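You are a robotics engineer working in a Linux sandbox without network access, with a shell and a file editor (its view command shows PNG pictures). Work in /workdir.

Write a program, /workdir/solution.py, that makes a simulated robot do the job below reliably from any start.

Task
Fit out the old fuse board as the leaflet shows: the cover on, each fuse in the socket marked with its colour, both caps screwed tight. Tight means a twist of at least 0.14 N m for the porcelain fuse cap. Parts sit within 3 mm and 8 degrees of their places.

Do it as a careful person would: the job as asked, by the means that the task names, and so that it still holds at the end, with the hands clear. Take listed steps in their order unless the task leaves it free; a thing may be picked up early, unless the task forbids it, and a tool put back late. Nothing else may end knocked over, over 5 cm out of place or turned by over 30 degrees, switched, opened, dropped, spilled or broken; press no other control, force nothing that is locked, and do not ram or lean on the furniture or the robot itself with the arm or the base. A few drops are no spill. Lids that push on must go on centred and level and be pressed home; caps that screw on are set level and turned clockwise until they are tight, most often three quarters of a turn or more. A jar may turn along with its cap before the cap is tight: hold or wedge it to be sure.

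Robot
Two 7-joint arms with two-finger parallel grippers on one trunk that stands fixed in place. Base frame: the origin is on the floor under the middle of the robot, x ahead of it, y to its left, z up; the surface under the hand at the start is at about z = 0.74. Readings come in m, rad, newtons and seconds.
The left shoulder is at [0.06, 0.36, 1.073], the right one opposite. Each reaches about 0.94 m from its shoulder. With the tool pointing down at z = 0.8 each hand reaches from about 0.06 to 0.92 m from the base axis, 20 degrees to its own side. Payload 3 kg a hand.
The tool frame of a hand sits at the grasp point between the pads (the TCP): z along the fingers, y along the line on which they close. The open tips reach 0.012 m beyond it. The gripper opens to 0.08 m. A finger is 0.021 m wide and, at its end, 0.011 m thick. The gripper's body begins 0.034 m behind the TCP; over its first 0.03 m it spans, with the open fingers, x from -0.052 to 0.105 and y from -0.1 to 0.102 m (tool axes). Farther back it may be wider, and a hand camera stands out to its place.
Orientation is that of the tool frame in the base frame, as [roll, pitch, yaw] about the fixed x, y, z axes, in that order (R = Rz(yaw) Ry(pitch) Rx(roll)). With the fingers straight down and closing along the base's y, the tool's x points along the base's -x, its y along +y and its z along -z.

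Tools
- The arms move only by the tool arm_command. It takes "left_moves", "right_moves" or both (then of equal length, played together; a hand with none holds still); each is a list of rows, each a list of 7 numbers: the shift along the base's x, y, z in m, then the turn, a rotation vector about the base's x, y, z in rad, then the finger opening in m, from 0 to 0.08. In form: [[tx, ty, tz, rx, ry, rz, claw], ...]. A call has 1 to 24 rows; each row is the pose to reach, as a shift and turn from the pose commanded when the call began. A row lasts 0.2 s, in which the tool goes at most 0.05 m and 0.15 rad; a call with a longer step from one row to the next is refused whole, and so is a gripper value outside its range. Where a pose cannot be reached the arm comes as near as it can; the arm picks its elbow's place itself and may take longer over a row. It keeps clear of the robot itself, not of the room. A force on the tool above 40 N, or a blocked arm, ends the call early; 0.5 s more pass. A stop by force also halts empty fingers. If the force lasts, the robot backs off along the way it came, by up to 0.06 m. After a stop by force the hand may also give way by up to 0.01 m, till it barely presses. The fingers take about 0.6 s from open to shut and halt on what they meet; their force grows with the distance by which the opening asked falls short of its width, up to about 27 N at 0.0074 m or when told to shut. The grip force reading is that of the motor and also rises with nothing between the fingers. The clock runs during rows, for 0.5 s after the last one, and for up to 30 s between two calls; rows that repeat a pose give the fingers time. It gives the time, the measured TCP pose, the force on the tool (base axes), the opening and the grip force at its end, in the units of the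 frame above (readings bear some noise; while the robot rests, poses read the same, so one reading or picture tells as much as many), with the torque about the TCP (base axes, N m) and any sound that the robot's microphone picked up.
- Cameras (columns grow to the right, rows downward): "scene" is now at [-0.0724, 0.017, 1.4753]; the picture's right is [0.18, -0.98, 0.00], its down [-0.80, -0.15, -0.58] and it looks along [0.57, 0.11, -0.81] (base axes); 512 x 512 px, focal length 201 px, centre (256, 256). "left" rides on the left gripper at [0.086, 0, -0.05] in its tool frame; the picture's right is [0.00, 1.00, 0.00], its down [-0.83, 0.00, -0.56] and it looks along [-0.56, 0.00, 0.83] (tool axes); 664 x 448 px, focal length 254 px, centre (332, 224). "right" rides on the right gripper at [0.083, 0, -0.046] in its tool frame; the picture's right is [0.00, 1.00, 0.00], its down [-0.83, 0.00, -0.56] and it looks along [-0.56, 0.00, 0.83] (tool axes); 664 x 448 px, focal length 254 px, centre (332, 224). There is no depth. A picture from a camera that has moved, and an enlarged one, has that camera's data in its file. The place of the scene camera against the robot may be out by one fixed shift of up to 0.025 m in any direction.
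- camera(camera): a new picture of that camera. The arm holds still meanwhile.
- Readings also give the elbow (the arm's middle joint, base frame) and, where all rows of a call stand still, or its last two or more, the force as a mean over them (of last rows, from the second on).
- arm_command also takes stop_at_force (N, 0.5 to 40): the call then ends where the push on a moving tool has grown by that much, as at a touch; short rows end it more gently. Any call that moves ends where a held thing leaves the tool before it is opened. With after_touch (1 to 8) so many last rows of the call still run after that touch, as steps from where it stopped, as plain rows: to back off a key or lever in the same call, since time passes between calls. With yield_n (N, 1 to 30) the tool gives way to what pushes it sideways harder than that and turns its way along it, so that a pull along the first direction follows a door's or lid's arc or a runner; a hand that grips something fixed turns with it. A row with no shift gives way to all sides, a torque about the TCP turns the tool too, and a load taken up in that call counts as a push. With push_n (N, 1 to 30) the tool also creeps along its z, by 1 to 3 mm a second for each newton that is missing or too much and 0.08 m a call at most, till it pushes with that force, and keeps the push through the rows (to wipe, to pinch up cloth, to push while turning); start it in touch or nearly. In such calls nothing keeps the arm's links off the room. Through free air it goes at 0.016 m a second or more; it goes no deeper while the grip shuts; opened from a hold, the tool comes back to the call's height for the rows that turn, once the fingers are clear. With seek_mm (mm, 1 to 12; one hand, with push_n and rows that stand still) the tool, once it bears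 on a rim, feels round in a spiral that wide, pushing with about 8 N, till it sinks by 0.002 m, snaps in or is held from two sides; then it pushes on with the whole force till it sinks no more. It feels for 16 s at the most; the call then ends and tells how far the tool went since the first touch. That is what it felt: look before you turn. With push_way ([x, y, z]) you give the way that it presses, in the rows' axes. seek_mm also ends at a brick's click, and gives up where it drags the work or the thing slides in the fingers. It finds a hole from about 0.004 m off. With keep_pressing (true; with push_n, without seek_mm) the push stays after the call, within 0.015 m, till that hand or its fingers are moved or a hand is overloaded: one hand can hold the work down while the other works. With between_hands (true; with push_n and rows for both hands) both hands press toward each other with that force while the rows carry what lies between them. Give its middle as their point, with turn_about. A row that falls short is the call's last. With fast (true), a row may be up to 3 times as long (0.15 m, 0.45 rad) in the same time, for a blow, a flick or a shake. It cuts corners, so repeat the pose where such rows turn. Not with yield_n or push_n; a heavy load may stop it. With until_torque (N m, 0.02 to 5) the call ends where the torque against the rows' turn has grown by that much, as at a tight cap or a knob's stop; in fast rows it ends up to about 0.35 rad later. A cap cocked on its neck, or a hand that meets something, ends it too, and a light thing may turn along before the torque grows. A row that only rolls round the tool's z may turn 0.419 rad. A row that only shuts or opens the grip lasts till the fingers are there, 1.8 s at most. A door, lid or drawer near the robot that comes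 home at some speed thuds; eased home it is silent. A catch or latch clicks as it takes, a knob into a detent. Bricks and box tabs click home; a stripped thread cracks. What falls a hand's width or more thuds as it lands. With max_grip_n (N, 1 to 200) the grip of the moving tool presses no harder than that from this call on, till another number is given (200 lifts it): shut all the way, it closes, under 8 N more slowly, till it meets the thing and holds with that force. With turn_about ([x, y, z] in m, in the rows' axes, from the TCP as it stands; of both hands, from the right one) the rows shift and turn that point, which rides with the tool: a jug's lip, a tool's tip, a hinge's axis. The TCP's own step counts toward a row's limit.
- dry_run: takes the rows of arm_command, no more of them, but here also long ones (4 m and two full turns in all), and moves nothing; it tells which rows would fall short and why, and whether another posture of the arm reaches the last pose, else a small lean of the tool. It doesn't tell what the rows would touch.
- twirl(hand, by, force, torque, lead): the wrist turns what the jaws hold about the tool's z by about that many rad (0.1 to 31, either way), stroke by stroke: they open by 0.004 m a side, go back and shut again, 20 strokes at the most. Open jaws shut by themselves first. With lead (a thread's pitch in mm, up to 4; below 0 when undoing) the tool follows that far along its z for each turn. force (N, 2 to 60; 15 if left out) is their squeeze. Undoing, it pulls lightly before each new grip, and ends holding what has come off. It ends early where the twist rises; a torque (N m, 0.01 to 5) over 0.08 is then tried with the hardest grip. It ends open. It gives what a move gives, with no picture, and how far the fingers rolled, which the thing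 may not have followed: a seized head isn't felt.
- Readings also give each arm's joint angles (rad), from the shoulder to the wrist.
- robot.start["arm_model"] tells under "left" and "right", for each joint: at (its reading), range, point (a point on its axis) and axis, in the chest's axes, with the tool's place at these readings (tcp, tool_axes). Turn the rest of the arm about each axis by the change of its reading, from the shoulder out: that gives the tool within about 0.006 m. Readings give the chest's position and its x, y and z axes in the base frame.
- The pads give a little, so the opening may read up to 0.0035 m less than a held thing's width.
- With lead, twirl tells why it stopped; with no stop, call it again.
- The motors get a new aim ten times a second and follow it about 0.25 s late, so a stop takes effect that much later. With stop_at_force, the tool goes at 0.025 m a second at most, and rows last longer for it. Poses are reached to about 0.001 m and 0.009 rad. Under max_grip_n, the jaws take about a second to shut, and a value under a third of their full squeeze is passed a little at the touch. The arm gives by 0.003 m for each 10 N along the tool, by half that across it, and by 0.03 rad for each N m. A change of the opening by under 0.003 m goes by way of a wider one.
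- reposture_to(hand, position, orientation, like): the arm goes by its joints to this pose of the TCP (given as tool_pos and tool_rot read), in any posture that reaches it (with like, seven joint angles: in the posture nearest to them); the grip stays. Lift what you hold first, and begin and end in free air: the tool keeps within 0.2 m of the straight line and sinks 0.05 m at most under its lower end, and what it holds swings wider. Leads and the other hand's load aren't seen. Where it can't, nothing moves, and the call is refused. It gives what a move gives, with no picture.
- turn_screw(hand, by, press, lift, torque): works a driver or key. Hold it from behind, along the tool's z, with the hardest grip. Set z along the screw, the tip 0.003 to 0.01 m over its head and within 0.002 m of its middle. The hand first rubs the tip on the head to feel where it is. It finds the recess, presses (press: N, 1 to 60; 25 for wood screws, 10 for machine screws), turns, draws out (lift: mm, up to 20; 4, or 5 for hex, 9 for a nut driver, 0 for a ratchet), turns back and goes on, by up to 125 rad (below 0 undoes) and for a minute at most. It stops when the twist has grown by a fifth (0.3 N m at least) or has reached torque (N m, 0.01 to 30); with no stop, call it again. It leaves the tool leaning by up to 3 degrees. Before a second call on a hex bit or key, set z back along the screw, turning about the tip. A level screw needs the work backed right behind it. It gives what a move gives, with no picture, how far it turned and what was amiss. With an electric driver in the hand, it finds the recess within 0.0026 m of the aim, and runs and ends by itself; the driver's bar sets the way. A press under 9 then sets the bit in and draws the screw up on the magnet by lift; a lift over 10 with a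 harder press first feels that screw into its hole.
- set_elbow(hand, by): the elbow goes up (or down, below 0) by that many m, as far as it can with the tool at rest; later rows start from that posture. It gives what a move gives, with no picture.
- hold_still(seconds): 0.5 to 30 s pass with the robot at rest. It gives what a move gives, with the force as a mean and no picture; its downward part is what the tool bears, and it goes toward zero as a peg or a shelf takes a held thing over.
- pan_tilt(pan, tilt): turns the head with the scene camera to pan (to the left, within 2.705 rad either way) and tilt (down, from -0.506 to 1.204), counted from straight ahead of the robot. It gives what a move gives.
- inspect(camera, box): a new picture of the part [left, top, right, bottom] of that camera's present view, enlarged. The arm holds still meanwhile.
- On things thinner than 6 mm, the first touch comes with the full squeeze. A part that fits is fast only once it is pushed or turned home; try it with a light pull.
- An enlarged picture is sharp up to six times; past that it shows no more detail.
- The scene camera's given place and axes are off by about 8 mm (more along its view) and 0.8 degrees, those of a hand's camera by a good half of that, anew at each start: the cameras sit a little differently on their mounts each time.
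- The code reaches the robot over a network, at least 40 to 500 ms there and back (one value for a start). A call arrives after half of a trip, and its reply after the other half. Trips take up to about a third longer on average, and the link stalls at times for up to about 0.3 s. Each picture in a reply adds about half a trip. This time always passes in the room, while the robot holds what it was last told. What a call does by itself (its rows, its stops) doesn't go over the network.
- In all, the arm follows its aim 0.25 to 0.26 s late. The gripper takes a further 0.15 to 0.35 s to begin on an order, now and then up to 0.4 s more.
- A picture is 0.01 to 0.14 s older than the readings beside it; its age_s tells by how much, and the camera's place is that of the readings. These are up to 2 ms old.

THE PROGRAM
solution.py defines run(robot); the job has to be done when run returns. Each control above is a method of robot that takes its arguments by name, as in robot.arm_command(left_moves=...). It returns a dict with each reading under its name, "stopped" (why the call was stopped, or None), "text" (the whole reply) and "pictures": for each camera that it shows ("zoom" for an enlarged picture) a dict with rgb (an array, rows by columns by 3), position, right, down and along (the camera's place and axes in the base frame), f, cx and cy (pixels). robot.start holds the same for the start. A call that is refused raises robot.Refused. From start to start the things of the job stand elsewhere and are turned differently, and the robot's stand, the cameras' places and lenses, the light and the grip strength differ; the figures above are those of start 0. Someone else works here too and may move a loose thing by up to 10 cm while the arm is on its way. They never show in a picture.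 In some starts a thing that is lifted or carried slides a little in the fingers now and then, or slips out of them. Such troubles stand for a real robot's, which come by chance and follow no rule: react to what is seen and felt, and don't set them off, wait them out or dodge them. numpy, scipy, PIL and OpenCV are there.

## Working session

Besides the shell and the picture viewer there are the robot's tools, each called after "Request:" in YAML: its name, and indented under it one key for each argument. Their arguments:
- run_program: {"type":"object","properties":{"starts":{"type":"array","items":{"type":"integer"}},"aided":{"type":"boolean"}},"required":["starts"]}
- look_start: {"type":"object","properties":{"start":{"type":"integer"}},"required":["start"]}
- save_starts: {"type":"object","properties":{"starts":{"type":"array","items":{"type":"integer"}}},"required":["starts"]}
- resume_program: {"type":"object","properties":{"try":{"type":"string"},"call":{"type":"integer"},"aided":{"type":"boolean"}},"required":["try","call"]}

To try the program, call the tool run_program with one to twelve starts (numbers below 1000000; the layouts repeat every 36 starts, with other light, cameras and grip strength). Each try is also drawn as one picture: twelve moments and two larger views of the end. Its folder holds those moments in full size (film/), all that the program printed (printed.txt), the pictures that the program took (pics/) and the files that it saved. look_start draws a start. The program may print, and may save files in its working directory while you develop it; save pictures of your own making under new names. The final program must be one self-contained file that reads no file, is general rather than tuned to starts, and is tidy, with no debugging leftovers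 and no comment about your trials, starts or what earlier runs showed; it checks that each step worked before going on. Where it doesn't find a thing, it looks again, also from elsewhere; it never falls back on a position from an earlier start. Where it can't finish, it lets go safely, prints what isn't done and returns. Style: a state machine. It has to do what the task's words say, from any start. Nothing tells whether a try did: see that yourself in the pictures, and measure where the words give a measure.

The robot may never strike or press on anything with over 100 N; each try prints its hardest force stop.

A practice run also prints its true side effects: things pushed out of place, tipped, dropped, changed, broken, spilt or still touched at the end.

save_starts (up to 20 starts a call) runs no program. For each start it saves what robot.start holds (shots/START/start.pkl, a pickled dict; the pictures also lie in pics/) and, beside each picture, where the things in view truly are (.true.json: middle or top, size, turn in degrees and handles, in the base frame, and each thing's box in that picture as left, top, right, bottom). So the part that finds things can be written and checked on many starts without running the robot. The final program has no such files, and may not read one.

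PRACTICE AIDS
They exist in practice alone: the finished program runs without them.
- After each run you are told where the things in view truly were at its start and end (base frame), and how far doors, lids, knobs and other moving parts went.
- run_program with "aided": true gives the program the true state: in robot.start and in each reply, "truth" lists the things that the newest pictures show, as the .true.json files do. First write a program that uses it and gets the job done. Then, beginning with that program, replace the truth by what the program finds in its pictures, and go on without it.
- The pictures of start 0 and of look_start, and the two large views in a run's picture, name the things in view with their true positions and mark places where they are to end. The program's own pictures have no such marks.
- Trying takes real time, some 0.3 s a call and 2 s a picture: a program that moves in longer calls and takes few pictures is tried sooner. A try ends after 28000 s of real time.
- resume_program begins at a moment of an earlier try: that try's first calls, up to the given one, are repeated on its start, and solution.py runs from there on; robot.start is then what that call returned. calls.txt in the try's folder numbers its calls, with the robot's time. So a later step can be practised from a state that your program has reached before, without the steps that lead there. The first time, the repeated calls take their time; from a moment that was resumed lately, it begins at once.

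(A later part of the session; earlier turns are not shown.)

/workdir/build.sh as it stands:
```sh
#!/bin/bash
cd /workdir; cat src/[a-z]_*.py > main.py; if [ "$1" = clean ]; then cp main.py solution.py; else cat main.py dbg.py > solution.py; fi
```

```bash
cd /workdir && cat dbg.py inj.py ed.py st.sh lg.sh ov.py u2.py u6.py tl.py; ls runs | tail -30
```

```text
# ---- development hooks
import pickle as _pickle, functools as _ft, time as _time
np.set_printoptions(precision=3, suppress=True, linewidth=200)
_count = [0]
_look = Arm.look
_log = open("log.txt", "w")
_job = [None]
def _p(*a):
    print(*a, file=_log); _log.flush()
def _saving_look(self, zoom_on=None):
    view = _look(self, zoom_on)
    j = _job[0]
    _pickle.dump(dict(rgb=np.uint8(view.rgb), focal=view.focal, centre=view.centre, given=view.given, tool=view.tool, gap=self.gap, mount=view.mount.copy(), side=self.side, t=self.readings["t"],
                      in_hand=j.in_hand, step=j.steps[:1], board=j.scene and (j.scene.board.pose, j.scene.board.shape)), open("v%03d.pkl" % _count[0], "wb"))
    _p("    v%03d" % _count[0], "zoom" if zoom_on is not None else "whole")
    _count[0] += 1
    return view
Arm.look = _saving_look
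_call = Arm.call
def _logging_call(self, control, **a):
    r = _call(self, control, **a)
    rows = a.get(self.side + "_moves", [])
    _p("      %.1f %s %d rows %s pos %s gap %.4f F %s %s %s" % (r["t"], control, len(rows), {k: v for k, v in a.items() if not k.endswith("moves") and control != "reposture_to"} or "", np.round(self.pose[:3, 3], 4).tolist(), self.gap, str(r[self.side + "_ft_force"]) + " Tz %.2f" % self.twist + " W%.1f" % (self.mirror * self.joints[0] - self.bearing(self.wrist(self.pose))) + (" J%s" % np.round(self.joints, 1).tolist() if "short" in r["text"] or control == "reposture_to" else ""), (r["stopped"] or "")[:90],
        " | ".join(l for l in r["text"].split("\n") if any(w in l for w in ("short", "sound", "rolled", "since", "heard")))))
    return r
Arm.call = _logging_call
_fit = fit
def fit(thing, views, slack, start_within, *a, **k):
    before = thing.at.copy()
    _fit(thing, views, slack, start_within, *a, **k)
    import sys
    who = sys._getframe(1).f_code.co_name
    if who not in ("detect", "follow_board", "identify") and not (who == "<genexpr>" and sys._getframe(2).f_code.co_name not in ("approach", "seen_in_place")):
        _p("      fit[%s] %s score %.2f at %s moved %s tilt %.1f" % (who, thing.kind, thing.score, np.round(thing.at, 4).tolist(), np.round((thing.at - before) * 1000, 1), np.degrees(np.arccos(min(1, thing.pose[2, 2])))))
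    return thing
def _wrap(name):
    f = getattr(Job, name)
    @_ft.wraps(f)
    def g(self):
        _job[0] = self
        _p("%.1f %s %s" % (self.arm.readings["t"], name.upper(), self.steps[:1])); t0 = _time.process_time()
        try:
            nxt = f(self)
        except Exception as e:
            _p("  !!", repr(e)); raise
        if name in ("survey", "search", "approach", "recover") and self.scene:
            _p("   loose:", [(t.kind, np.round(t.at[:2], 3).tolist(), round(t.score, 2)) for t in self.scene.loose])
        if name == "survey":
            _p("   leaflets:", [(np.round(t.at[:2], 3).tolist(), round(np.degrees(rotvec(t.pose)[2]))) for t in self.scene.leaflets], self.scene.labels, self.arm.mount * 1000)
        if name == "prepare" and self.plan:
            p = self.plan; _p("   plan: cost %.2f %s pick %s gripcost %.2f spot %s" % (p.cost, p.arm.side, p.arm.split(p.pick), p.grip.cost, None if p.spot is None else p.spot[:3, 3]))
        if _time.process_time() - t0 > 3: _p("   cpu %.1f" % (_time.process_time() - t0))
        return nxt
    setattr(Job, name, g)
for _n in "find_board survey choose search prepare drag approach grasp carry set_aside put_down insert check seat tighten next_step recover give_up finish".split():
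    _wrap(_n)
_identify = Scene.identify
def _log_identify(self, views, kind, place, likely):
    part = _identify(self, views, kind, place, likely)
    _pickle.dump(dict(kind=kind, place=place, leaflets=[l.pose for l in self.leaflets], found=part.pose, score=part.score), open("id%03d.pkl" % (_count[0] - 3), "wb"))
    _p("   IDENTIFY v%d at %s -> score %.2f support %.0f middle %s z-axis %s tilt %.0f" % (_count[0] - 3, place, part.score, part.support, part.middle, part.pose[:3, 2], np.degrees(np.arccos(np.clip(part.pose[2, 2], -1, 1)))))
    return part
Scene.identify = _log_identify


# ---- injected troubles (development only)
_rng = np.random.default_rng(int(_time.time() * 1000) % 2 ** 31)
_state = [None]
_armed = {}
_NAMES = {"cover": "two-hole fuse cover", "red fuse": "red bottle fuse", "green fuse": "green bottle fuse", "cap": "porcelain fuse cap"}
def _truth():
    j = _job[0]
    found = [t for t in j.robot.camera(camera=j.arm.side).get("truth") or [] if t["name"] == _NAMES[j.kind]]
    for t in found: _p("      TRUTH", t["centre"], "yaw", t["yaw"], "tilt", t["tilt"], t["foot_top_z"])
    return found
_identify2 = Scene.identify
def _identify3(self, *a):
    part = _identify2(self, *a)
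    _pickle.dump(_truth(), open("tr%03d.pkl" % (_count[0] - 3), "wb"))
    return part
Scene.identify = _identify3
_rows = Arm.rows
def _dropping_rows(self, rows, **o):
    j = _job[0]
    key = len(j.steps)
    if key not in _armed:
        _armed[key] = _rng.choice(["grasp", "carry"], p=[LIFT_SHARE, 1 - LIFT_SHARE]) if _rng.random() < DROP.get(j.kind if j.steps else None, 0) else None
    if j.steps and j.holding and self.opening == 0 and _armed[key] == _state[0] and np.linalg.norm(rows[-1][:3]) > 0.03:
        _armed[key] = None
        k = _rng.integers(0, len(rows))
        moves = [[*map(float, row), 0.0] for row in rows[:k]] + [[*map(float, row), float(j.plan.grip.width + 0.008)] for row in (list(rows) + [rows[-1]] * 3)[k:k + 4]]
        if _state[0] == "grasp":
            moves = [[*map(float, np.array(rows[-1]) * f), 0.0] for f in np.array([0.5, 1]) * _rng.uniform(0.3, 1)]
            if _rng.random() < FLING:
                axis = j.arm.pose[:3, 1] * _rng.choice([1, -1]) if j.kind != "cover" or _rng.random() < 0.4 else j.arm.pose[:3, 0] * _rng.choice([1, -1])
                top = np.array(rows[-1]); top[2] = 0.09; angle = _rng.uniform(0.5, 0.9)
                moves = [[*map(float, top * f), 0.0] for f in (0.4, 0.7, 1)] + [[*map(float, top[:3]), *map(float, axis * angle * f), 0.0] for f in np.linspace(0, 1, 8)[1:]]
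            moves += [moves[-1][:6] + [float(j.plan.grip.width + 0.008)]] * 3
        _p("   INJECT drop in", _state[0], k, "of", len(rows))
        self.call("arm_command", **{self.side + "_moves": moves[:24]})
        _rows(self, [np.zeros(6)])
        return True
    return _rows(self, rows, **o)
Arm.rows = _dropping_rows
def _track(name):
    f = getattr(Job, name)
    @_ft.wraps(f)
    def g(self):
        _state[0] = name
        return f(self)
    setattr(Job, name, g)
for _n in "find_board survey choose search prepare drag approach grasp carry set_aside put_down insert check seat tighten next_step recover give_up finish".split():
    _track(_n)
_tool_for = Job.tool_for
_skewed = {}
def _skew_tool_for(self, goal, hold=None):
    pose = _tool_for(self, goal, hold)
    if _state[0] == "insert" and SKEW.get(self.kind) and len(self.steps) not in _skewed:
        a = _rng.uniform(0, 6.28); d = _rng.uniform(*SKEW[self.kind]); _skewed[len(self.steps)] = 1
        _p("   INJECT skew %.1f mm" % (d * 1000))
        pose = frame((d * np.cos(a), d * np.sin(a), 0)) @ pose
    return pose
Job.tool_for = _skew_tool_for
DROP, SKEW, LIFT_SHARE, FLING = {}, {}, 0.35, 0.5
FORCE_DRAG = False
_dragged = set()
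_picks = Job.picks
def _forced_picks(self, shift=(0, 0, 0)):
    if FORCE_DRAG and not any(shift) and self.target.pose[2, 2] < 0.9 and len(self.steps) not in _dragged:
        return []
    if any(shift): _dragged.add(len(self.steps)); _p("   INJECT drag", shift)
    return _picks(self, shift)
Job.picks = _forced_picks
def sub(f,a,b):
    f='/workdir/src/'+f; s=open(f).read(); assert s.count(a)==1,(f,s.count(a),a); open(f,'w').write(s.replace(a,b))
def between(f,a,b,new):
    f='/workdir/src/'+f; s=open(f).read(); assert s.count(a)==1,(f,a); i=s.index(a); j=s.index(b,i+1); open(f,'w').write(s[:i]+new+s[j:])
#!/bin/bash
# st.sh run : the states, setbacks and identifications
grep -n -E "^[0-9.]+ [A-Z_]+|!!|IDENT|TRUTH|INJECT|plan:|left the tool" runs/$1/log.txt | sed -e "s/\[('//" -e "s/')\]//" -e "s/', '/ /" -e "s/', None)\]//" | cut -c1-${2:-170} | awk '/^[0-9]+:[0-9.]+ [A-Z]/{split($1,a,":"); printf "%s ", a[1]":"$2; next}{print ""; sub(/^[0-9]+: */,""); print "   "$0}' | grep -v '^$'; echo
#!/bin/bash
# lg.sh run from to : compact log
cut -c1-${4:-200} runs/$1/log.txt | sed -n "$2,$3p" | grep -v -E "arm_command 1 rows  pos.*Tz -?[0-9.]+ W[-0-9.]+ *$" | sed -e 's/arm_command //' -e 's/stopped in row/SIR/' -e 's/(right hand): //' -e 's/^      / /'
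# overlay: python3 ov.py out.png  run:vNNN:kind:x,y,z[,yaw] ...
import sys
from tl import *
def one(spec):
    parts=spec.split(':'); v=vload(f'runs/{parts[0]}/v{int(parts[1]):03d}.pkl')
    if len(parts)==2: return np.uint8(v.rgb)
    c=[float(x) for x in parts[3].split(',')]
    th=S.Thing(parts[2].replace('_',' '),S.frame(c[:3],(0,0,np.radians(c[3]) if len(c)>3 else 0)))
    im=overlay(v,[th],1); im[v.masked>0]=im[v.masked>0]*0.7
    return im
if __name__=='__main__': mont([one(s) for s in sys.argv[3:]],int(sys.argv[2]),sys.argv[1])
# identify on saved examine views
import sys,glob
from tl import *
def board_of(f):
    p=pickle.load(open(f,'rb')); return S.Thing('board',p['board'][0],shape=p['board'][1])
ims=[]
for f in sorted(glob.glob(sys.argv[1]+'/id*.pkl')):
    d=pickle.load(open(f,'rb')); n=int(f[-7:-4]); run=f[:-10]
    try: tr=pickle.load(open(f'{run}/tr{n:03d}.pkl','rb'))
    except Exception: tr=[]
    V=[vload(f'{run}/v{n+k:03d}.pkl') for k in range(3)]
    sc=S.Scene(board_of(f'{run}/v{n:03d}.pkl')); sc.leaflets=[S.Thing('leaflet',p) for p in d['leaflets']]
    place=d['place'] if 'place' in d else S.Thing(d['kind'],d['pose']).middle
    if len(sys.argv)>3 and d["kind"]!=sys.argv[3]: continue
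    near=[t for t in tr if S.distance(np.array(t['centre']),place)<0.08]
    if len(sys.argv)>2 and not near: continue
    t0=time.time(); sus=sc.suspects(V,d['kind']); t1=time.time()
    if len(sus) and S.distance(sus[0],place)<0.08: place=sus[0]
    th=sc.identify(V,d["kind"],place,[]); t2=time.time()
    s=f"{f[5:]} {d['kind'][:5]} old {d['score']:.2f} nsus {len(sus)} new {th.score:.2f} sup {th.support:.0f} tilt {np.degrees(np.arccos(np.clip(th.pose[2,2],-1,1))):.0f} ({t1-t0:.1f}+{t2-t1:.1f}s)"
    if tr:
        t=min(tr,key=lambda t:S.distance(np.array(t['centre']),th.middle)); s+=f" truth tilt {t['tilt']} err {(th.middle-t['centre'])*1000} sus err {(place-t['centre'])*1000} z {t['centre'][2]}"
    print(s,flush=True)
import sys
from tl import *
ims=[]
for spec in sys.argv[1:]:
    run,n=spec.split(':'); n=int(n); d=pickle.load(open(f'runs/{run}/id{n:03d}.pkl','rb'))
    for k in range(3):
        v=vload(f'runs/{run}/v{n+k:03d}.pkl'); im=overlay(v,[S.Thing(d['kind'],d['found'])],1); ims.append(cv2.resize(im,None,fx=0.66,fy=0.66,interpolation=cv2.INTER_AREA))
mont(ims,3,'o.png')
import pickle,numpy as np,cv2,json,time
from scipy.spatial.transform import Rotation
import main as S
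from tr import truth
from mont import mont
np.set_printoptions(precision=2,suppress=True,linewidth=200)
KIND={'slate fuse board':'board','two-hole fuse cover':'cover','red bottle fuse':'red fuse','green bottle fuse':'green fuse','porcelain fuse cap':'cap','wooden fuse stand':'stand'}
def toolpose(r,h): return S.frame(r[h+'_tool_pos'],Rotation.from_euler('xyz',r[h+'_tool_rot']).as_rotvec())
def startview(s,h):
    st=pickle.load(open(f'shots/{s}/start.pkl','rb'))
    return S.View(st['pictures'][h],toolpose(st,h),st[h+'_opening'],np.zeros(6))
def pklview(f,mount):
    p=pickle.load(open(f,'rb')); r=p['reading']; h=p.get('hand','right')
    if h+'_tool_pos' in r: return S.View(p,toolpose(r,h),r[h+'_opening'],mount)
    v=S.View(p,np.eye(4),0.08,mount)
    cam=np.eye(4); cam[:3,:3]=np.array([[0,1,0],[-.8267,0,-.5625],[-.5625,0,.8267]]).T; cam[:3,3]=(0.0864,0,-0.05); v.tool=v.given@np.linalg.inv(cam); return v
def things(s):
    return [S.Thing(KIND[t['name']],S.frame((*t['centre'][:2],S.TABLE),(0,0,np.radians(t['yaw'])))) for t in truth(s) if t['name'] in KIND]
def overlay(v,ths,scale=2,crop=None,pad=25):
    im=cv2.resize(np.uint8(v.rgb),None,fx=scale,fy=scale,interpolation=cv2.INTER_CUBIC); allp=[]
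    for th in ths:
        pts,n,seen,cl=v.edges(th,2); px=v.project(S.apply(th.pose,pts)); allp.append(px)
        for p,q,c in zip(px,seen,cl):
            good=c>0.5 and np.linalg.norm(p-q)<1.3
            cv2.circle(im,tuple(np.int32(((p+.5)*scale-.5)*16)),16,(0,255,255) if good else (255,0,255),-1,cv2.LINE_AA,4)
    if crop:
        a=np.vstack(allp); lo=np.maximum((a.min(0)-pad)*scale,0).astype(int); hi=((a.max(0)+pad)*scale).astype(int); im=im[lo[1]:hi[1],lo[0]:hi[0]]
    return im
def vload(f,mount=None):
    p=pickle.load(open(f,'rb')); g=p['given']
    pic=dict(rgb=p['rgb'],f=p['focal'],cx=p['centre'][0]+.5,cy=p['centre'][1]+.5,position=g[:3,3],right=g[:3,0],down=g[:3,1],along=g[:3,2])
    v=S.View(pic,p['tool'],p['gap'],p['mount'].copy() if mount is None else mount); v.t=p['t']; v.side=p['side']; return v
035_start3
036_start1
036_start12
036_start14
036_start26
036_start3
036_start8
037_start26
038_start200
038_start201
038_start202
038_start203
038_start40
038_start47
038_start55
038_start70
039_start1
039_start13
039_start22
039_start26
039_start29
039_start31
039_start4
039_start9
040_start1
040_start13
040_start17
040_start24
040_start26
040_start8
```

```bash
cd /workdir && ./st.sh 040_start26 200; echo ------; ./st.sh 040_start8 200; ls runs/040_start26 | head -5; cat runs/040_start26/printed.txt
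```

```text
1:FIND_BOARD 3:SURVEY 24:CHOOSE 25:PREPARE 
   plan: cost 0.75 right pick [ 0.074  0.656  0.759  0.     0.    -0.     1.169] gripcost 0.00 spot None
27:APPROACH 33:GRASP 41:CARRY 51:INSERT 62:CHECK 72:NEXT_STEP 73:CHOOSE 74:PREPARE 
   plan: cost 0.31 right pick [ 0.922  0.479  0.776  0.    -0.     0.    -0.66 ] gripcost 0.00 spot None
77:APPROACH 83:GRASP 91:CARRY 101:INSERT 109:CHECK 119:NEXT_STEP 120:CHOOSE 121:PREPARE 
   plan: cost 0.17 right pick [ 0.921  0.649  0.776  0.     0.    -0.     0.126] gripcost 0.00 spot None
124:APPROACH 130:GRASP 138:CARRY 148:INSERT 156:CHECK 166:NEXT_STEP 167:CHOOSE 168:PREPARE 
   plan: cost 0.52 right pick [ 0.699  0.695  0.759  0.    -0.     0.    -0.96 ] gripcost 0.00 spot None
171:APPROACH 177:GRASP 185:CARRY 
   INJECT drop in carry 5 of 8
   !! Setback('the arm did not get to its pose')
190:RECOVER 194:SEARCH 
   IDENTIFY v31 at [ 0.655 -0.216  0.762] -> score 0.94 support 215 middle [ 0.653 -0.216  0.756] z-axis [0.013 0.007 1.   ] tilt 1
   TRUTH [0.665, 0.106, 0.757] yaw -46.0 tilt 90 [0.737, 0.778]
   TRUTH [0.653, -0.215, 0.756] yaw 46.0 tilt 0 [0.74, 0.773]
220:PREPARE 
   plan: cost 0.21 right pick [ 0.238  0.61   0.758 -0.007  0.013  0.     0.521] gripcost 0.00 spot None
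223:APPROACH 229:GRASP 237:CARRY 247:INSERT 255:CHECK 265:TIGHTEN 311:CHECK 321:NEXT_STEP 322:CHOOSE 323:SEARCH 
   IDENTIFY v45 at [ 0.598 -0.075  0.822] -> score 0.40 support -11 middle [ 0.607 -0.068  0.797] z-axis [-0.176 -0.562  0.808] tilt 36
   TRUTH [0.665, 0.106, 0.757] yaw -46.0 tilt 90 [0.737, 0.778]
   TRUTH [0.566, -0.031, 0.809] yaw -128.0 tilt 0 [0.792, 0.825]
   IDENTIFY v48 at [0.592 0.03  0.752] -> score 0.00 support 0 middle [0.577 0.012 0.743] z-axis [-0.652 -0.344  0.676] tilt 47
   TRUTH [0.665, 0.106, 0.757] yaw -46.0 tilt 90 [0.737, 0.778]
   TRUTH [0.566, -0.031, 0.809] yaw -128.0 tilt 0 [0.792, 0.825]
   IDENTIFY v51 at [ 0.614 -0.071  0.809] -> score 0.73 support 21 middle [ 0.616 -0.071  0.794] z-axis [-0.766 -0.021  0.643] tilt 50
   TRUTH [0.665, 0.106, 0.757] yaw -46.0 tilt 90 [0.737, 0.778]
   TRUTH [0.566, -0.031, 0.809] yaw -128.0 tilt 0 [0.792, 0.825]
   IDENTIFY v54 at [ 0.964 -0.489  0.752] -> score 0.00 support 0 middle [ 0.614 -0.071  0.809] z-axis [0. 0. 1.] tilt 0
   TRUTH [0.665, 0.106, 0.757] yaw -46.0 tilt 90 [0.737, 0.778]
   TRUTH [0.566, -0.031, 0.809] yaw -128.0 tilt 0 [0.792, 0.825]
   IDENTIFY v60 at [ 0.637 -0.081  0.802] -> score 0.57 support 3 middle [ 0.622 -0.068  0.787] z-axis [-0.568  0.174  0.805] tilt 36
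   TRUTH [0.665, 0.106, 0.757] yaw -46.0 tilt 90 [0.737, 0.778]
   TRUTH [0.566, -0.031, 0.809] yaw -128.0 tilt 0 [0.792, 0.825]
   IDENTIFY v63 at [0.412 0.06  0.782] -> score 0.00 support 0 middle [ 0.613 -0.071  0.809] z-axis [0. 0. 1.] tilt 0
   TRUTH [0.665, 0.106, 0.757] yaw -46.0 tilt 90 [0.737, 0.778]
   TRUTH [0.566, -0.031, 0.809] yaw -128.0 tilt 0 [0.792, 0.825]
   IDENTIFY v69 at [ 0.541 -0.021  0.792] -> score 0.71 support 56 middle [ 0.566 -0.031  0.808] z-axis [-0.014 -0.01   1.   ] tilt 1
   TRUTH [0.665, 0.106, 0.757] yaw -46.0 tilt 90 [0.737, 0.778]
   TRUTH [0.566, -0.031, 0.809] yaw -128.0 tilt 0 [0.792, 0.825]
450:PREPARE 
   plan: cost 1.91 right pick [ 0.576  0.604  0.818  0.01  -0.014  0.    -0.206] gripcost 1.00 spot None
453:APPROACH 460:GRASP 468:CARRY 
   INJECT drop in carry 1 of 2
   !! Setback('the arm did not get to its pose')
473:RECOVER 476:SEARCH 
   IDENTIFY v77 at [ 0.646 -0.102  0.832] -> score 0.21 support -75 middle [ 0.649 -0.095  0.806] z-axis [-0.439 -0.216  0.872] tilt 29
   TRUTH [0.665, 0.106, 0.757] yaw -46.0 tilt 90 [0.737, 0.778]
   TRUTH [0.615, -0.054, 0.809] yaw -126.0 tilt 0 [0.792, 0.825]
   IDENTIFY v80 at [ 0.665 -0.092  0.809] -> score 0.65 support 9 middle [ 0.664 -0.094  0.792] z-axis [-0.302 -0.754  0.583] tilt 54
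   TRUTH [0.665, 0.106, 0.757] yaw -46.0 tilt 90 [0.737, 0.778]
   TRUTH [0.615, -0.054, 0.809] yaw -126.0 tilt 0 [0.792, 0.825]
   IDENTIFY v83 at [0.412 0.051 0.792] -> score 0.00 support 0 middle [ 0.665 -0.092  0.809] z-axis [0. 0. 1.] tilt 0
   TRUTH [0.665, 0.106, 0.757] yaw -46.0 tilt 90 [0.737, 0.778]
   TRUTH [0.615, -0.054, 0.809] yaw -126.0 tilt 0 [0.792, 0.825]
   IDENTIFY v86 at [ 0.964 -0.486  0.752] -> score 0.00 support 0 middle [ 0.665 -0.092  0.809] z-axis [0. 0. 1.] tilt 0
   TRUTH [0.665, 0.106, 0.757] yaw -46.0 tilt 90 [0.737, 0.778]
   TRUTH [0.615, -0.054, 0.809] yaw -126.0 tilt 0 [0.792, 0.825]
   IDENTIFY v95 at [ 0.325 -0.009  0.832] -> score 0.00 support 0 middle [ 0.665 -0.092  0.809] z-axis [0. 0. 1.] tilt 0
   TRUTH [0.665, 0.106, 0.757] yaw -46.0 tilt 90 [0.737, 0.778]
   TRUTH [0.615, -0.054, 0.809] yaw -126.0 tilt 0 [0.792, 0.825]
   IDENTIFY v98 at [ 0.847 -0.513  0.832] -> score 0.00 support 0 middle [ 0.665 -0.092  0.809] z-axis [0. 0. 1.] tilt 0
   TRUTH [0.665, 0.106, 0.757] yaw -46.0 tilt 90 [0.737, 0.778]
   TRUTH [0.615, -0.054, 0.809] yaw -126.0 tilt 0 [0.792, 0.825]
   IDENTIFY v104 at [0.676 0.114 0.752] -> score 0.66 support 104 middle [0.664 0.106 0.757] z-axis [ 0.715  0.699 -0.023] tilt 91
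   TRUTH [0.665, 0.106, 0.757] yaw -46.0 tilt 90 [0.737, 0.778]
   TRUTH [0.615, -0.054, 0.809] yaw -126.0 tilt 0 [0.792, 0.825]
609:PREPARE 610:PREPARE 611:DRAG 
   INJECT drag [-0.025 -0.024 -0.   ]
620:SEARCH 
   IDENTIFY v110 at [0.679 0.108 0.752] -> score 0.71 support 132 middle [0.668 0.103 0.757] z-axis [ 0.713  0.701 -0.018] tilt 91
   TRUTH [0.668, 0.103, 0.757] yaw 134.0 tilt 90 [0.74, 0.774]
   TRUTH [0.615, -0.054, 0.809] yaw -126.0 tilt 0 [0.792, 0.825]
644:PREPARE 645:DRAG 
   INJECT drag [-0.025 -0.025 -0.   ]
654:SEARCH 
   IDENTIFY v116 at [0.682 0.108 0.752] -> score 0.69 support 134 middle [0.687 0.114 0.762] z-axis [ 0.184  0.426 -0.886] tilt 152
   TRUTH [0.688, 0.114, 0.761] yaw -146.0 tilt 153 [0.736, 0.787]
   TRUTH [0.615, -0.054, 0.809] yaw -126.0 tilt 0 [0.792, 0.825]
680:PREPARE 
   plan: cost 4.02 right pick [ 0.646  0.786  0.763  0.26  -0.112  0.    -0.268] gripcost 2.00 spot [ 0.58  -0.21   0.773]
683:APPROACH 688:GRASP 696:CARRY 698:PUT_DOWN 711:SEARCH 
   IDENTIFY v125 at [ 0.571 -0.213  0.752] -> score 0.71 support 153 middle [ 0.581 -0.209  0.756] z-axis [ 0.034  0.004 -0.999] tilt 178
733:PREPARE 
   plan: cost 4.27 right pick [ 0.282  0.542  0.759  0.246  0.285 -0.     1.427] gripcost 2.00 spot [ 0.79  -0.256  0.765]
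736:APPROACH 742:GRASP 750:CARRY 753:PUT_DOWN 766:SEARCH 
   IDENTIFY v134 at [ 0.787 -0.24   0.762] -> score 0.78 support 152 middle [ 0.79  -0.247  0.757] z-axis [-0.044  0.998  0.044] tilt 87
   TRUTH [0.79, -0.247, 0.757] yaw 2.0 tilt 90 [0.734, 0.78]
   TRUTH [0.615, -0.054, 0.809] yaw -126.0 tilt 0 [0.792, 0.825]
790:PREPARE 
   plan: cost 3.26 right pick [ 0.159  0.739  0.76  -0.705 -0.031  0.     0.671] gripcost 2.38 spot None
792:APPROACH 797:GRASP 805:CARRY 815:INSERT 823:CHECK 833:TIGHTEN 879:CHECK 889:NEXT_STEP 890:FINISH 

------
1:FIND_BOARD 3:SURVEY 24:CHOOSE 25:PREPARE 
   plan: cost 0.68 right pick [-0.245  0.408  0.759  0.     0.    -0.     1.197] gripcost 0.00 spot None
27:APPROACH 33:GRASP 41:CARRY 51:INSERT 62:CHECK 72:NEXT_STEP 73:CHOOSE 74:PREPARE 
   plan: cost 0.15 right pick [ 0.812  0.397  0.776  0.     0.    -0.     0.235] gripcost 0.00 spot None
77:APPROACH 83:GRASP 91:CARRY 101:INSERT 109:CHECK 119:NEXT_STEP 120:CHOOSE 121:PREPARE 
   plan: cost 0.46 right pick [ 0.774  0.537  0.776 -0.     0.     0.     1.844] gripcost 0.00 spot None
124:APPROACH 130:GRASP 138:CARRY 148:INSERT 157:CHECK 167:NEXT_STEP 168:CHOOSE 169:PREPARE 
   plan: cost 0.12 right pick [ 0.077  0.451  0.759  0.    -0.     0.     0.447] gripcost 0.00 spot None
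172:APPROACH 178:GRASP 186:CARRY 196:INSERT 204:CHECK 214:TIGHTEN 262:CHECK 272:NEXT_STEP 273:CHOOSE 274:PREPARE 
   plan: cost 0.31 right pick [ 0.813  0.672  0.759  0.    -0.     0.    -0.028] gripcost 0.00 spot None
277:APPROACH 285:GRASP 293:CARRY 
   INJECT drop in carry 5 of 7
   !! Setback('the arm did not get to its pose')
298:RECOVER 301:SEARCH 
   IDENTIFY v39 at [0.379 0.045 0.792] -> score 0.00 support 0 middle [ 0.44  -0.139  0.809] z-axis [0. 0. 1.] tilt 0
   TRUTH [0.289, -0.239, 0.756] yaw -15.0 tilt 180 [0.74, 0.773]
   TRUTH [0.439, -0.201, 0.809] yaw -24.0 tilt 0 [0.792, 0.825]
   IDENTIFY v42 at [ 0.44  -0.139  0.809] -> score 0.61 support 5 middle [ 0.447 -0.146  0.787] z-axis [ 0.315  0.835 -0.45 ] tilt 117
   TRUTH [0.289, -0.239, 0.756] yaw -15.0 tilt 180 [0.74, 0.773]
   TRUTH [0.439, -0.201, 0.809] yaw -24.0 tilt 0 [0.792, 0.825]
   IDENTIFY v45 at [0.607 0.159 0.822] -> score 0.00 support 0 middle [0.593 0.179 0.841] z-axis [-0.509  0.017  0.86 ] tilt 31
   TRUTH [0.289, -0.239, 0.756] yaw -15.0 tilt 180 [0.74, 0.773]
   TRUTH [0.439, -0.201, 0.809] yaw -24.0 tilt 0 [0.792, 0.825]
   IDENTIFY v51 at [0.346 0.051 0.832] -> score 0.00 support 0 middle [ 0.439 -0.139  0.809] z-axis [0. 0. 1.] tilt 0
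   TRUTH [0.289, -0.239, 0.756] yaw -15.0 tilt 180 [0.74, 0.773]
   TRUTH [0.439, -0.201, 0.809] yaw -24.0 tilt 0 [0.792, 0.825]
   IDENTIFY v54 at [0.421 0.144 0.832] -> score 0.00 support 0 middle [0.427 0.166 0.845] z-axis [-0.805 -0.006 -0.593] tilt 126
   TRUTH [0.289, -0.239, 0.756] yaw -15.0 tilt 180 [0.74, 0.773]
   TRUTH [0.439, -0.201, 0.809] yaw -24.0 tilt 0 [0.792, 0.825]
   IDENTIFY v60 at [0.565 0.189 0.792] -> score 0.00 support 0 middle [0.543 0.205 0.806] z-axis [-0.121 -0.041  0.992] tilt 7
   TRUTH [0.289, -0.239, 0.756] yaw -15.0 tilt 180 [0.74, 0.773]
   TRUTH [0.439, -0.201, 0.809] yaw -24.0 tilt 0 [0.792, 0.825]
   IDENTIFY v63 at [0.553 0.159 0.812] -> score 0.00 support 0 middle [0.532 0.181 0.83 ] z-axis [-0.765 -0.03   0.643] tilt 50
   TRUTH [0.289, -0.239, 0.756] yaw -15.0 tilt 180 [0.74, 0.773]
   TRUTH [0.439, -0.201, 0.809] yaw -24.0 tilt 0 [0.792, 0.825]
   IDENTIFY v66 at [0.583 0.159 0.812] -> score 0.00 support 0 middle [0.566 0.175 0.827] z-axis [-0.545 -0.024  0.838] tilt 33
   TRUTH [0.289, -0.239, 0.756] yaw -15.0 tilt 180 [0.74, 0.773]
   TRUTH [0.439, -0.201, 0.809] yaw -24.0 tilt 0 [0.792, 0.825]
   IDENTIFY v72 at [0.328 0.198 0.802] -> score 0.00 support 0 middle [0.336 0.213 0.817] z-axis [-0.09  -0.064  0.994] tilt 6
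   TRUTH [0.289, -0.239, 0.756] yaw -15.0 tilt 180 [0.74, 0.773]
   TRUTH [0.439, -0.201, 0.809] yaw -24.0 tilt 0 [0.792, 0.825]
   IDENTIFY v75 at [0.469 0.177 0.822] -> score 0.00 support 0 middle [0.484 0.182 0.836] z-axis [-0.098 -0.172  0.98 ] tilt 11
   TRUTH [0.289, -0.239, 0.756] yaw -15.0 tilt 180 [0.74, 0.773]
   TRUTH [0.439, -0.201, 0.809] yaw -24.0 tilt 0 [0.792, 0.825]
   IDENTIFY v81 at [0.655 0.189 0.802] -> score 0.00 support 0 middle [0.637 0.203 0.815] z-axis [-0.518  0.001  0.855] tilt 31
   TRUTH [0.289, -0.239, 0.756] yaw -15.0 tilt 180 [0.74, 0.773]
   TRUTH [0.439, -0.201, 0.809] yaw -24.0 tilt 0 [0.792, 0.825]
   IDENTIFY v84 at [0.907 0.117 0.812] -> score 0.00 support 0 middle [ 0.439 -0.139  0.809] z-axis [0. 0. 1.] tilt 0
   TRUTH [0.289, -0.239, 0.756] yaw -15.0 tilt 180 [0.74, 0.773]
   TRUTH [0.439, -0.201, 0.809] yaw -24.0 tilt 0 [0.792, 0.825]
   IDENTIFY v90 at [ 0.517 -0.105  0.772] -> score 0.24 support -61 middle [ 0.442 -0.134  0.8  ] z-axis [ 0.076 -0.063  0.995] tilt 6
   TRUTH [0.289, -0.239, 0.756] yaw -15.0 tilt 180 [0.74, 0.773]
   TRUTH [0.439, -0.201, 0.809] yaw -24.0 tilt 0 [0.792, 0.825]
   IDENTIFY v93 at [ 0.409 -0.192  0.792] -> score 0.40 support -23 middle [ 0.428 -0.193  0.808] z-axis [ 0.098 -0.149  0.984] tilt 10
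   TRUTH [0.289, -0.239, 0.756] yaw -15.0 tilt 180 [0.74, 0.773]
   TRUTH [0.439, -0.201, 0.809] yaw -24.0 tilt 0 [0.792, 0.825]
   IDENTIFY v96 at [ 0.982 -0.621  0.772] -> score 0.00 support 0 middle [ 0.439 -0.139  0.809] z-axis [0. 0. 1.] tilt 0
   TRUTH [0.289, -0.239, 0.756] yaw -15.0 tilt 180 [0.74, 0.773]
   TRUTH [0.439, -0.201, 0.809] yaw -24.0 tilt 0 [0.792, 0.825]
   IDENTIFY v102 at [ 0.268 -0.309  0.792] -> score 0.00 support 0 middle [ 0.439 -0.139  0.809] z-axis [0. 0. 1.] tilt 0
   TRUTH [0.289, -0.239, 0.756] yaw -15.0 tilt 180 [0.74, 0.773]
   TRUTH [0.439, -0.201, 0.809] yaw -24.0 tilt 0 [0.792, 0.825]
   IDENTIFY v105 at [ 0.388 -0.726  0.752] -> score 0.00 support 0 middle [ 0.439 -0.139  0.809] z-axis [0. 0. 1.] tilt 0
   TRUTH [0.289, -0.239, 0.756] yaw -15.0 tilt 180 [0.74, 0.773]
   TRUTH [0.439, -0.201, 0.809] yaw -24.0 tilt 0 [0.792, 0.825]
   IDENTIFY v108 at [ 0.256 -0.615  0.832] -> score 0.00 support 0 middle [ 0.241 -0.6    0.817] z-axis [-0.501  0.133  0.855] tilt 31
   TRUTH [0.289, -0.239, 0.756] yaw -15.0 tilt 180 [0.74, 0.773]
   TRUTH [0.439, -0.201, 0.809] yaw -24.0 tilt 0 [0.792, 0.825]
   IDENTIFY v114 at [0.316 0.054 0.832] -> score 0.00 support 0 middle [ 0.439 -0.139  0.809] z-axis [0. 0. 1.] tilt 0
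   TRUTH [0.289, -0.239, 0.756] yaw -15.0 tilt 180 [0.74, 0.773]
   TRUTH [0.439, -0.201, 0.809] yaw -24.0 tilt 0 [0.792, 0.825]
   IDENTIFY v117 at [0.376 0.108 0.762] -> score 0.00 support 0 middle [ 0.439 -0.139  0.809] z-axis [0. 0. 1.] tilt 0
   TRUTH [0.289, -0.239, 0.756] yaw -15.0 tilt 180 [0.74, 0.773]
   TRUTH [0.439, -0.201, 0.809] yaw -24.0 tilt 0 [0.792, 0.825]
   !! Setback('the cap is nowhere to be seen')
652:RECOVER 655:SEARCH 
   IDENTIFY v123 at [0.379 0.045 0.792] -> score 0.00 support 0 middle [ 0.44  -0.139  0.809] z-axis [0. 0. 1.] tilt 0
   TRUTH [0.289, -0.239, 0.756] yaw -15.0 tilt 180 [0.74, 0.773]
   TRUTH [0.439, -0.201, 0.809] yaw -24.0 tilt 0 [0.792, 0.825]
   IDENTIFY v126 at [ 0.44  -0.139  0.809] -> score 0.79 support 12 middle [ 0.439 -0.141  0.792] z-axis [-0.367  0.319  0.874] tilt 29
   TRUTH [0.289, -0.239, 0.756] yaw -15.0 tilt 180 [0.74, 0.773]
   TRUTH [0.439, -0.201, 0.809] yaw -24.0 tilt 0 [0.792, 0.825]
   IDENTIFY v129 at [0.577 0.144 0.832] -> score 0.00 support 0 middle [0.559 0.166 0.851] z-axis [-0.513  0.168  0.842] tilt 33
   TRUTH [0.289, -0.239, 0.756] yaw -15.0 tilt 180 [0.74, 0.773]
   TRUTH [0.439, -0.201, 0.809] yaw -24.0 tilt 0 [0.792, 0.825]
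   IDENTIFY v132 at [0.646 0.147 0.832] -> score 0.00 support 0 middle [0.631 0.162 0.847] z-axis [-0.528 -0.013  0.849] tilt 32
   TRUTH [0.289, -0.239, 0.756] yaw -15.0 tilt 180 [0.74, 0.773]
   TRUTH [0.439, -0.201, 0.809] yaw -24.0 tilt 0 [0.792, 0.825]
   IDENTIFY v138 at [0.346 0.051 0.832] -> score 0.00 support 0 middle [ 0.439 -0.139  0.809] z-axis [0. 0. 1.] tilt 0
   TRUTH [0.289, -0.239, 0.756] yaw -15.0 tilt 180 [0.74, 0.773]
   TRUTH [0.439, -0.201, 0.809] yaw -24.0 tilt 0 [0.792, 0.825]
   IDENTIFY v141 at [0.418 0.144 0.832] -> score 0.00 support 0 middle [0.423 0.166 0.846] z-axis [-0.806  0.004 -0.593] tilt 126
   TRUTH [0.289, -0.239, 0.756] yaw -15.0 tilt 180 [0.74, 0.773]
   TRUTH [0.439, -0.201, 0.809] yaw -24.0 tilt 0 [0.792, 0.825]
   IDENTIFY v147 at [0.553 0.159 0.812] -> score 0.00 support 0 middle [0.536 0.178 0.829] z-axis [-0.361 -0.115  0.925] tilt 22
   TRUTH [0.289, -0.239, 0.756] yaw -15.0 tilt 180 [0.74, 0.773]
   TRUTH [0.439, -0.201, 0.809] yaw -24.0 tilt 0 [0.792, 0.825]
   IDENTIFY v150 at [0.562 0.189 0.792] -> score 0.00 support 0 middle [0.541 0.206 0.806] z-axis [-0.117 -0.047  0.992] tilt 7
   TRUTH [0.289, -0.239, 0.756] yaw -15.0 tilt 180 [0.74, 0.773]
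   TRUTH [0.439, -0.201, 0.809] yaw -24.0 tilt 0 [0.792, 0.825]
   IDENTIFY v156 at [0.463 0.165 0.832] -> score 0.00 support 0 middle [ 0.44  -0.139  0.809] z-axis [0. 0. 1.] tilt 0
   TRUTH [0.289, -0.239, 0.756] yaw -15.0 tilt 180 [0.74, 0.773]
   TRUTH [0.439, -0.201, 0.809] yaw -24.0 tilt 0 [0.792, 0.825]
   IDENTIFY v159 at [0.328 0.198 0.802] -> score 0.00 support 0 middle [0.328 0.216 0.815] z-axis [-0.282 -0.135  0.95 ] tilt 18
   TRUTH [0.289, -0.239, 0.756] yaw -15.0 tilt 180 [0.74, 0.773]
   TRUTH [0.439, -0.201, 0.809] yaw -24.0 tilt 0 [0.792, 0.825]
   IDENTIFY v165 at [0.652 0.189 0.802] -> score 0.00 support 0 middle [0.634 0.203 0.815] z-axis [-0.515 -0.     0.857] tilt 31
   TRUTH [0.289, -0.239, 0.756] yaw -15.0 tilt 180 [0.74, 0.773]
   TRUTH [0.439, -0.201, 0.809] yaw -24.0 tilt 0 [0.792, 0.825]
   IDENTIFY v168 at [0.583 0.213 0.782] -> score 0.00 support 0 middle [0.578 0.222 0.797] z-axis [ 0.161 -0.868  0.47 ] tilt 62
   TRUTH [0.289, -0.239, 0.756] yaw -15.0 tilt 180 [0.74, 0.773]
   TRUTH [0.439, -0.201, 0.809] yaw -24.0 tilt 0 [0.792, 0.825]
   IDENTIFY v171 at [0.82  0.21  0.782] -> score 0.00 support 0 middle [0.802 0.222 0.796] z-axis [-0.556  0.02   0.831] tilt 34
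   TRUTH [0.289, -0.239, 0.756] yaw -15.0 tilt 180 [0.74, 0.773]
   TRUTH [0.439, -0.201, 0.809] yaw -24.0 tilt 0 [0.792, 0.825]
   IDENTIFY v177 at [ 0.409 -0.195  0.792] -> score 0.41 support -20 middle [ 0.428 -0.193  0.808] z-axis [ 0.111 -0.137  0.984] tilt 10
   TRUTH [0.289, -0.239, 0.756] yaw -15.0 tilt 180 [0.74, 0.773]
   TRUTH [0.439, -0.201, 0.809] yaw -24.0 tilt 0 [0.792, 0.825]
   IDENTIFY v180 at [ 0.982 -0.624  0.772] -> score 0.00 support 0 middle [ 0.439 -0.14   0.809] z-axis [0. 0. 1.] tilt 0
   TRUTH [0.289, -0.239, 0.756] yaw -15.0 tilt 180 [0.74, 0.773]
   TRUTH [0.439, -0.201, 0.809] yaw -24.0 tilt 0 [0.792, 0.825]
   IDENTIFY v183 at [ 0.991 -0.522  0.832] -> score 0.00 support 0 middle [ 1.006 -0.507  0.836] z-axis [-0.943  0.172  0.283] tilt 74
   TRUTH [0.289, -0.239, 0.756] yaw -15.0 tilt 180 [0.74, 0.773]
   TRUTH [0.439, -0.201, 0.809] yaw -24.0 tilt 0 [0.792, 0.825]
   IDENTIFY v189 at [ 0.268 -0.309  0.792] -> score 0.00 support 0 middle [ 0.44  -0.139  0.809] z-axis [0. 0. 1.] tilt 0
   TRUTH [0.289, -0.239, 0.756] yaw -15.0 tilt 180 [0.74, 0.773]
   TRUTH [0.439, -0.201, 0.809] yaw -24.0 tilt 0 [0.792, 0.825]
   IDENTIFY v192 at [ 0.388 -0.726  0.752] -> score 0.00 support 0 middle [ 0.44  -0.139  0.809] z-axis [0. 0. 1.] tilt 0
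   TRUTH [0.289, -0.239, 0.756] yaw -15.0 tilt 180 [0.74, 0.773]
   TRUTH [0.439, -0.201, 0.809] yaw -24.0 tilt 0 [0.792, 0.825]
   IDENTIFY v195 at [ 0.256 -0.621  0.832] -> score 0.00 support 0 middle [ 0.238 -0.617  0.82 ] z-axis [0.029 0.993 0.117] tilt 83
   TRUTH [0.289, -0.239, 0.756] yaw -15.0 tilt 180 [0.74, 0.773]
   TRUTH [0.439, -0.201, 0.809] yaw -24.0 tilt 0 [0.792, 0.825]
   IDENTIFY v201 at [0.316 0.051 0.832] -> score 0.00 support 0 middle [ 0.44  -0.139  0.809] z-axis [0. 0. 1.] tilt 0
   TRUTH [0.289, -0.239, 0.756] yaw -15.0 tilt 180 [0.74, 0.773]
   TRUTH [0.439, -0.201, 0.809] yaw -24.0 tilt 0 [0.792, 0.825]
   IDENTIFY v204 at [0.376 0.063 0.782] -> score 0.00 support 0 middle [ 0.44  -0.139  0.809] z-axis [0. 0. 1.] tilt 0
   TRUTH [0.289, -0.239, 0.756] yaw -15.0 tilt 180 [0.74, 0.773]
   TRUTH [0.439, -0.201, 0.809] yaw -24.0 tilt 0 [0.792, 0.825]
   !! Setback('the cap is nowhere to be seen')
1017:GIVE_UP 1018:FINISH 

calls.txt
film.png
id031.pkl
id045.pkl
id048.pkl
Setback in carry: the arm did not get to its pose
Setback in carry: the arm did not get to its pose
The board is fitted out.
```

```bash
cd /workdir && export OMP_NUM_THREADS=1 OPENBLAS_NUM_THREADS=1 && ./build.sh && python3 ov.py o.png 3 040_start8:36 040_start8:37 040_start8:38 040_start8:111 040_start8:112 040_start8:113
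```

```text
(no output)
```

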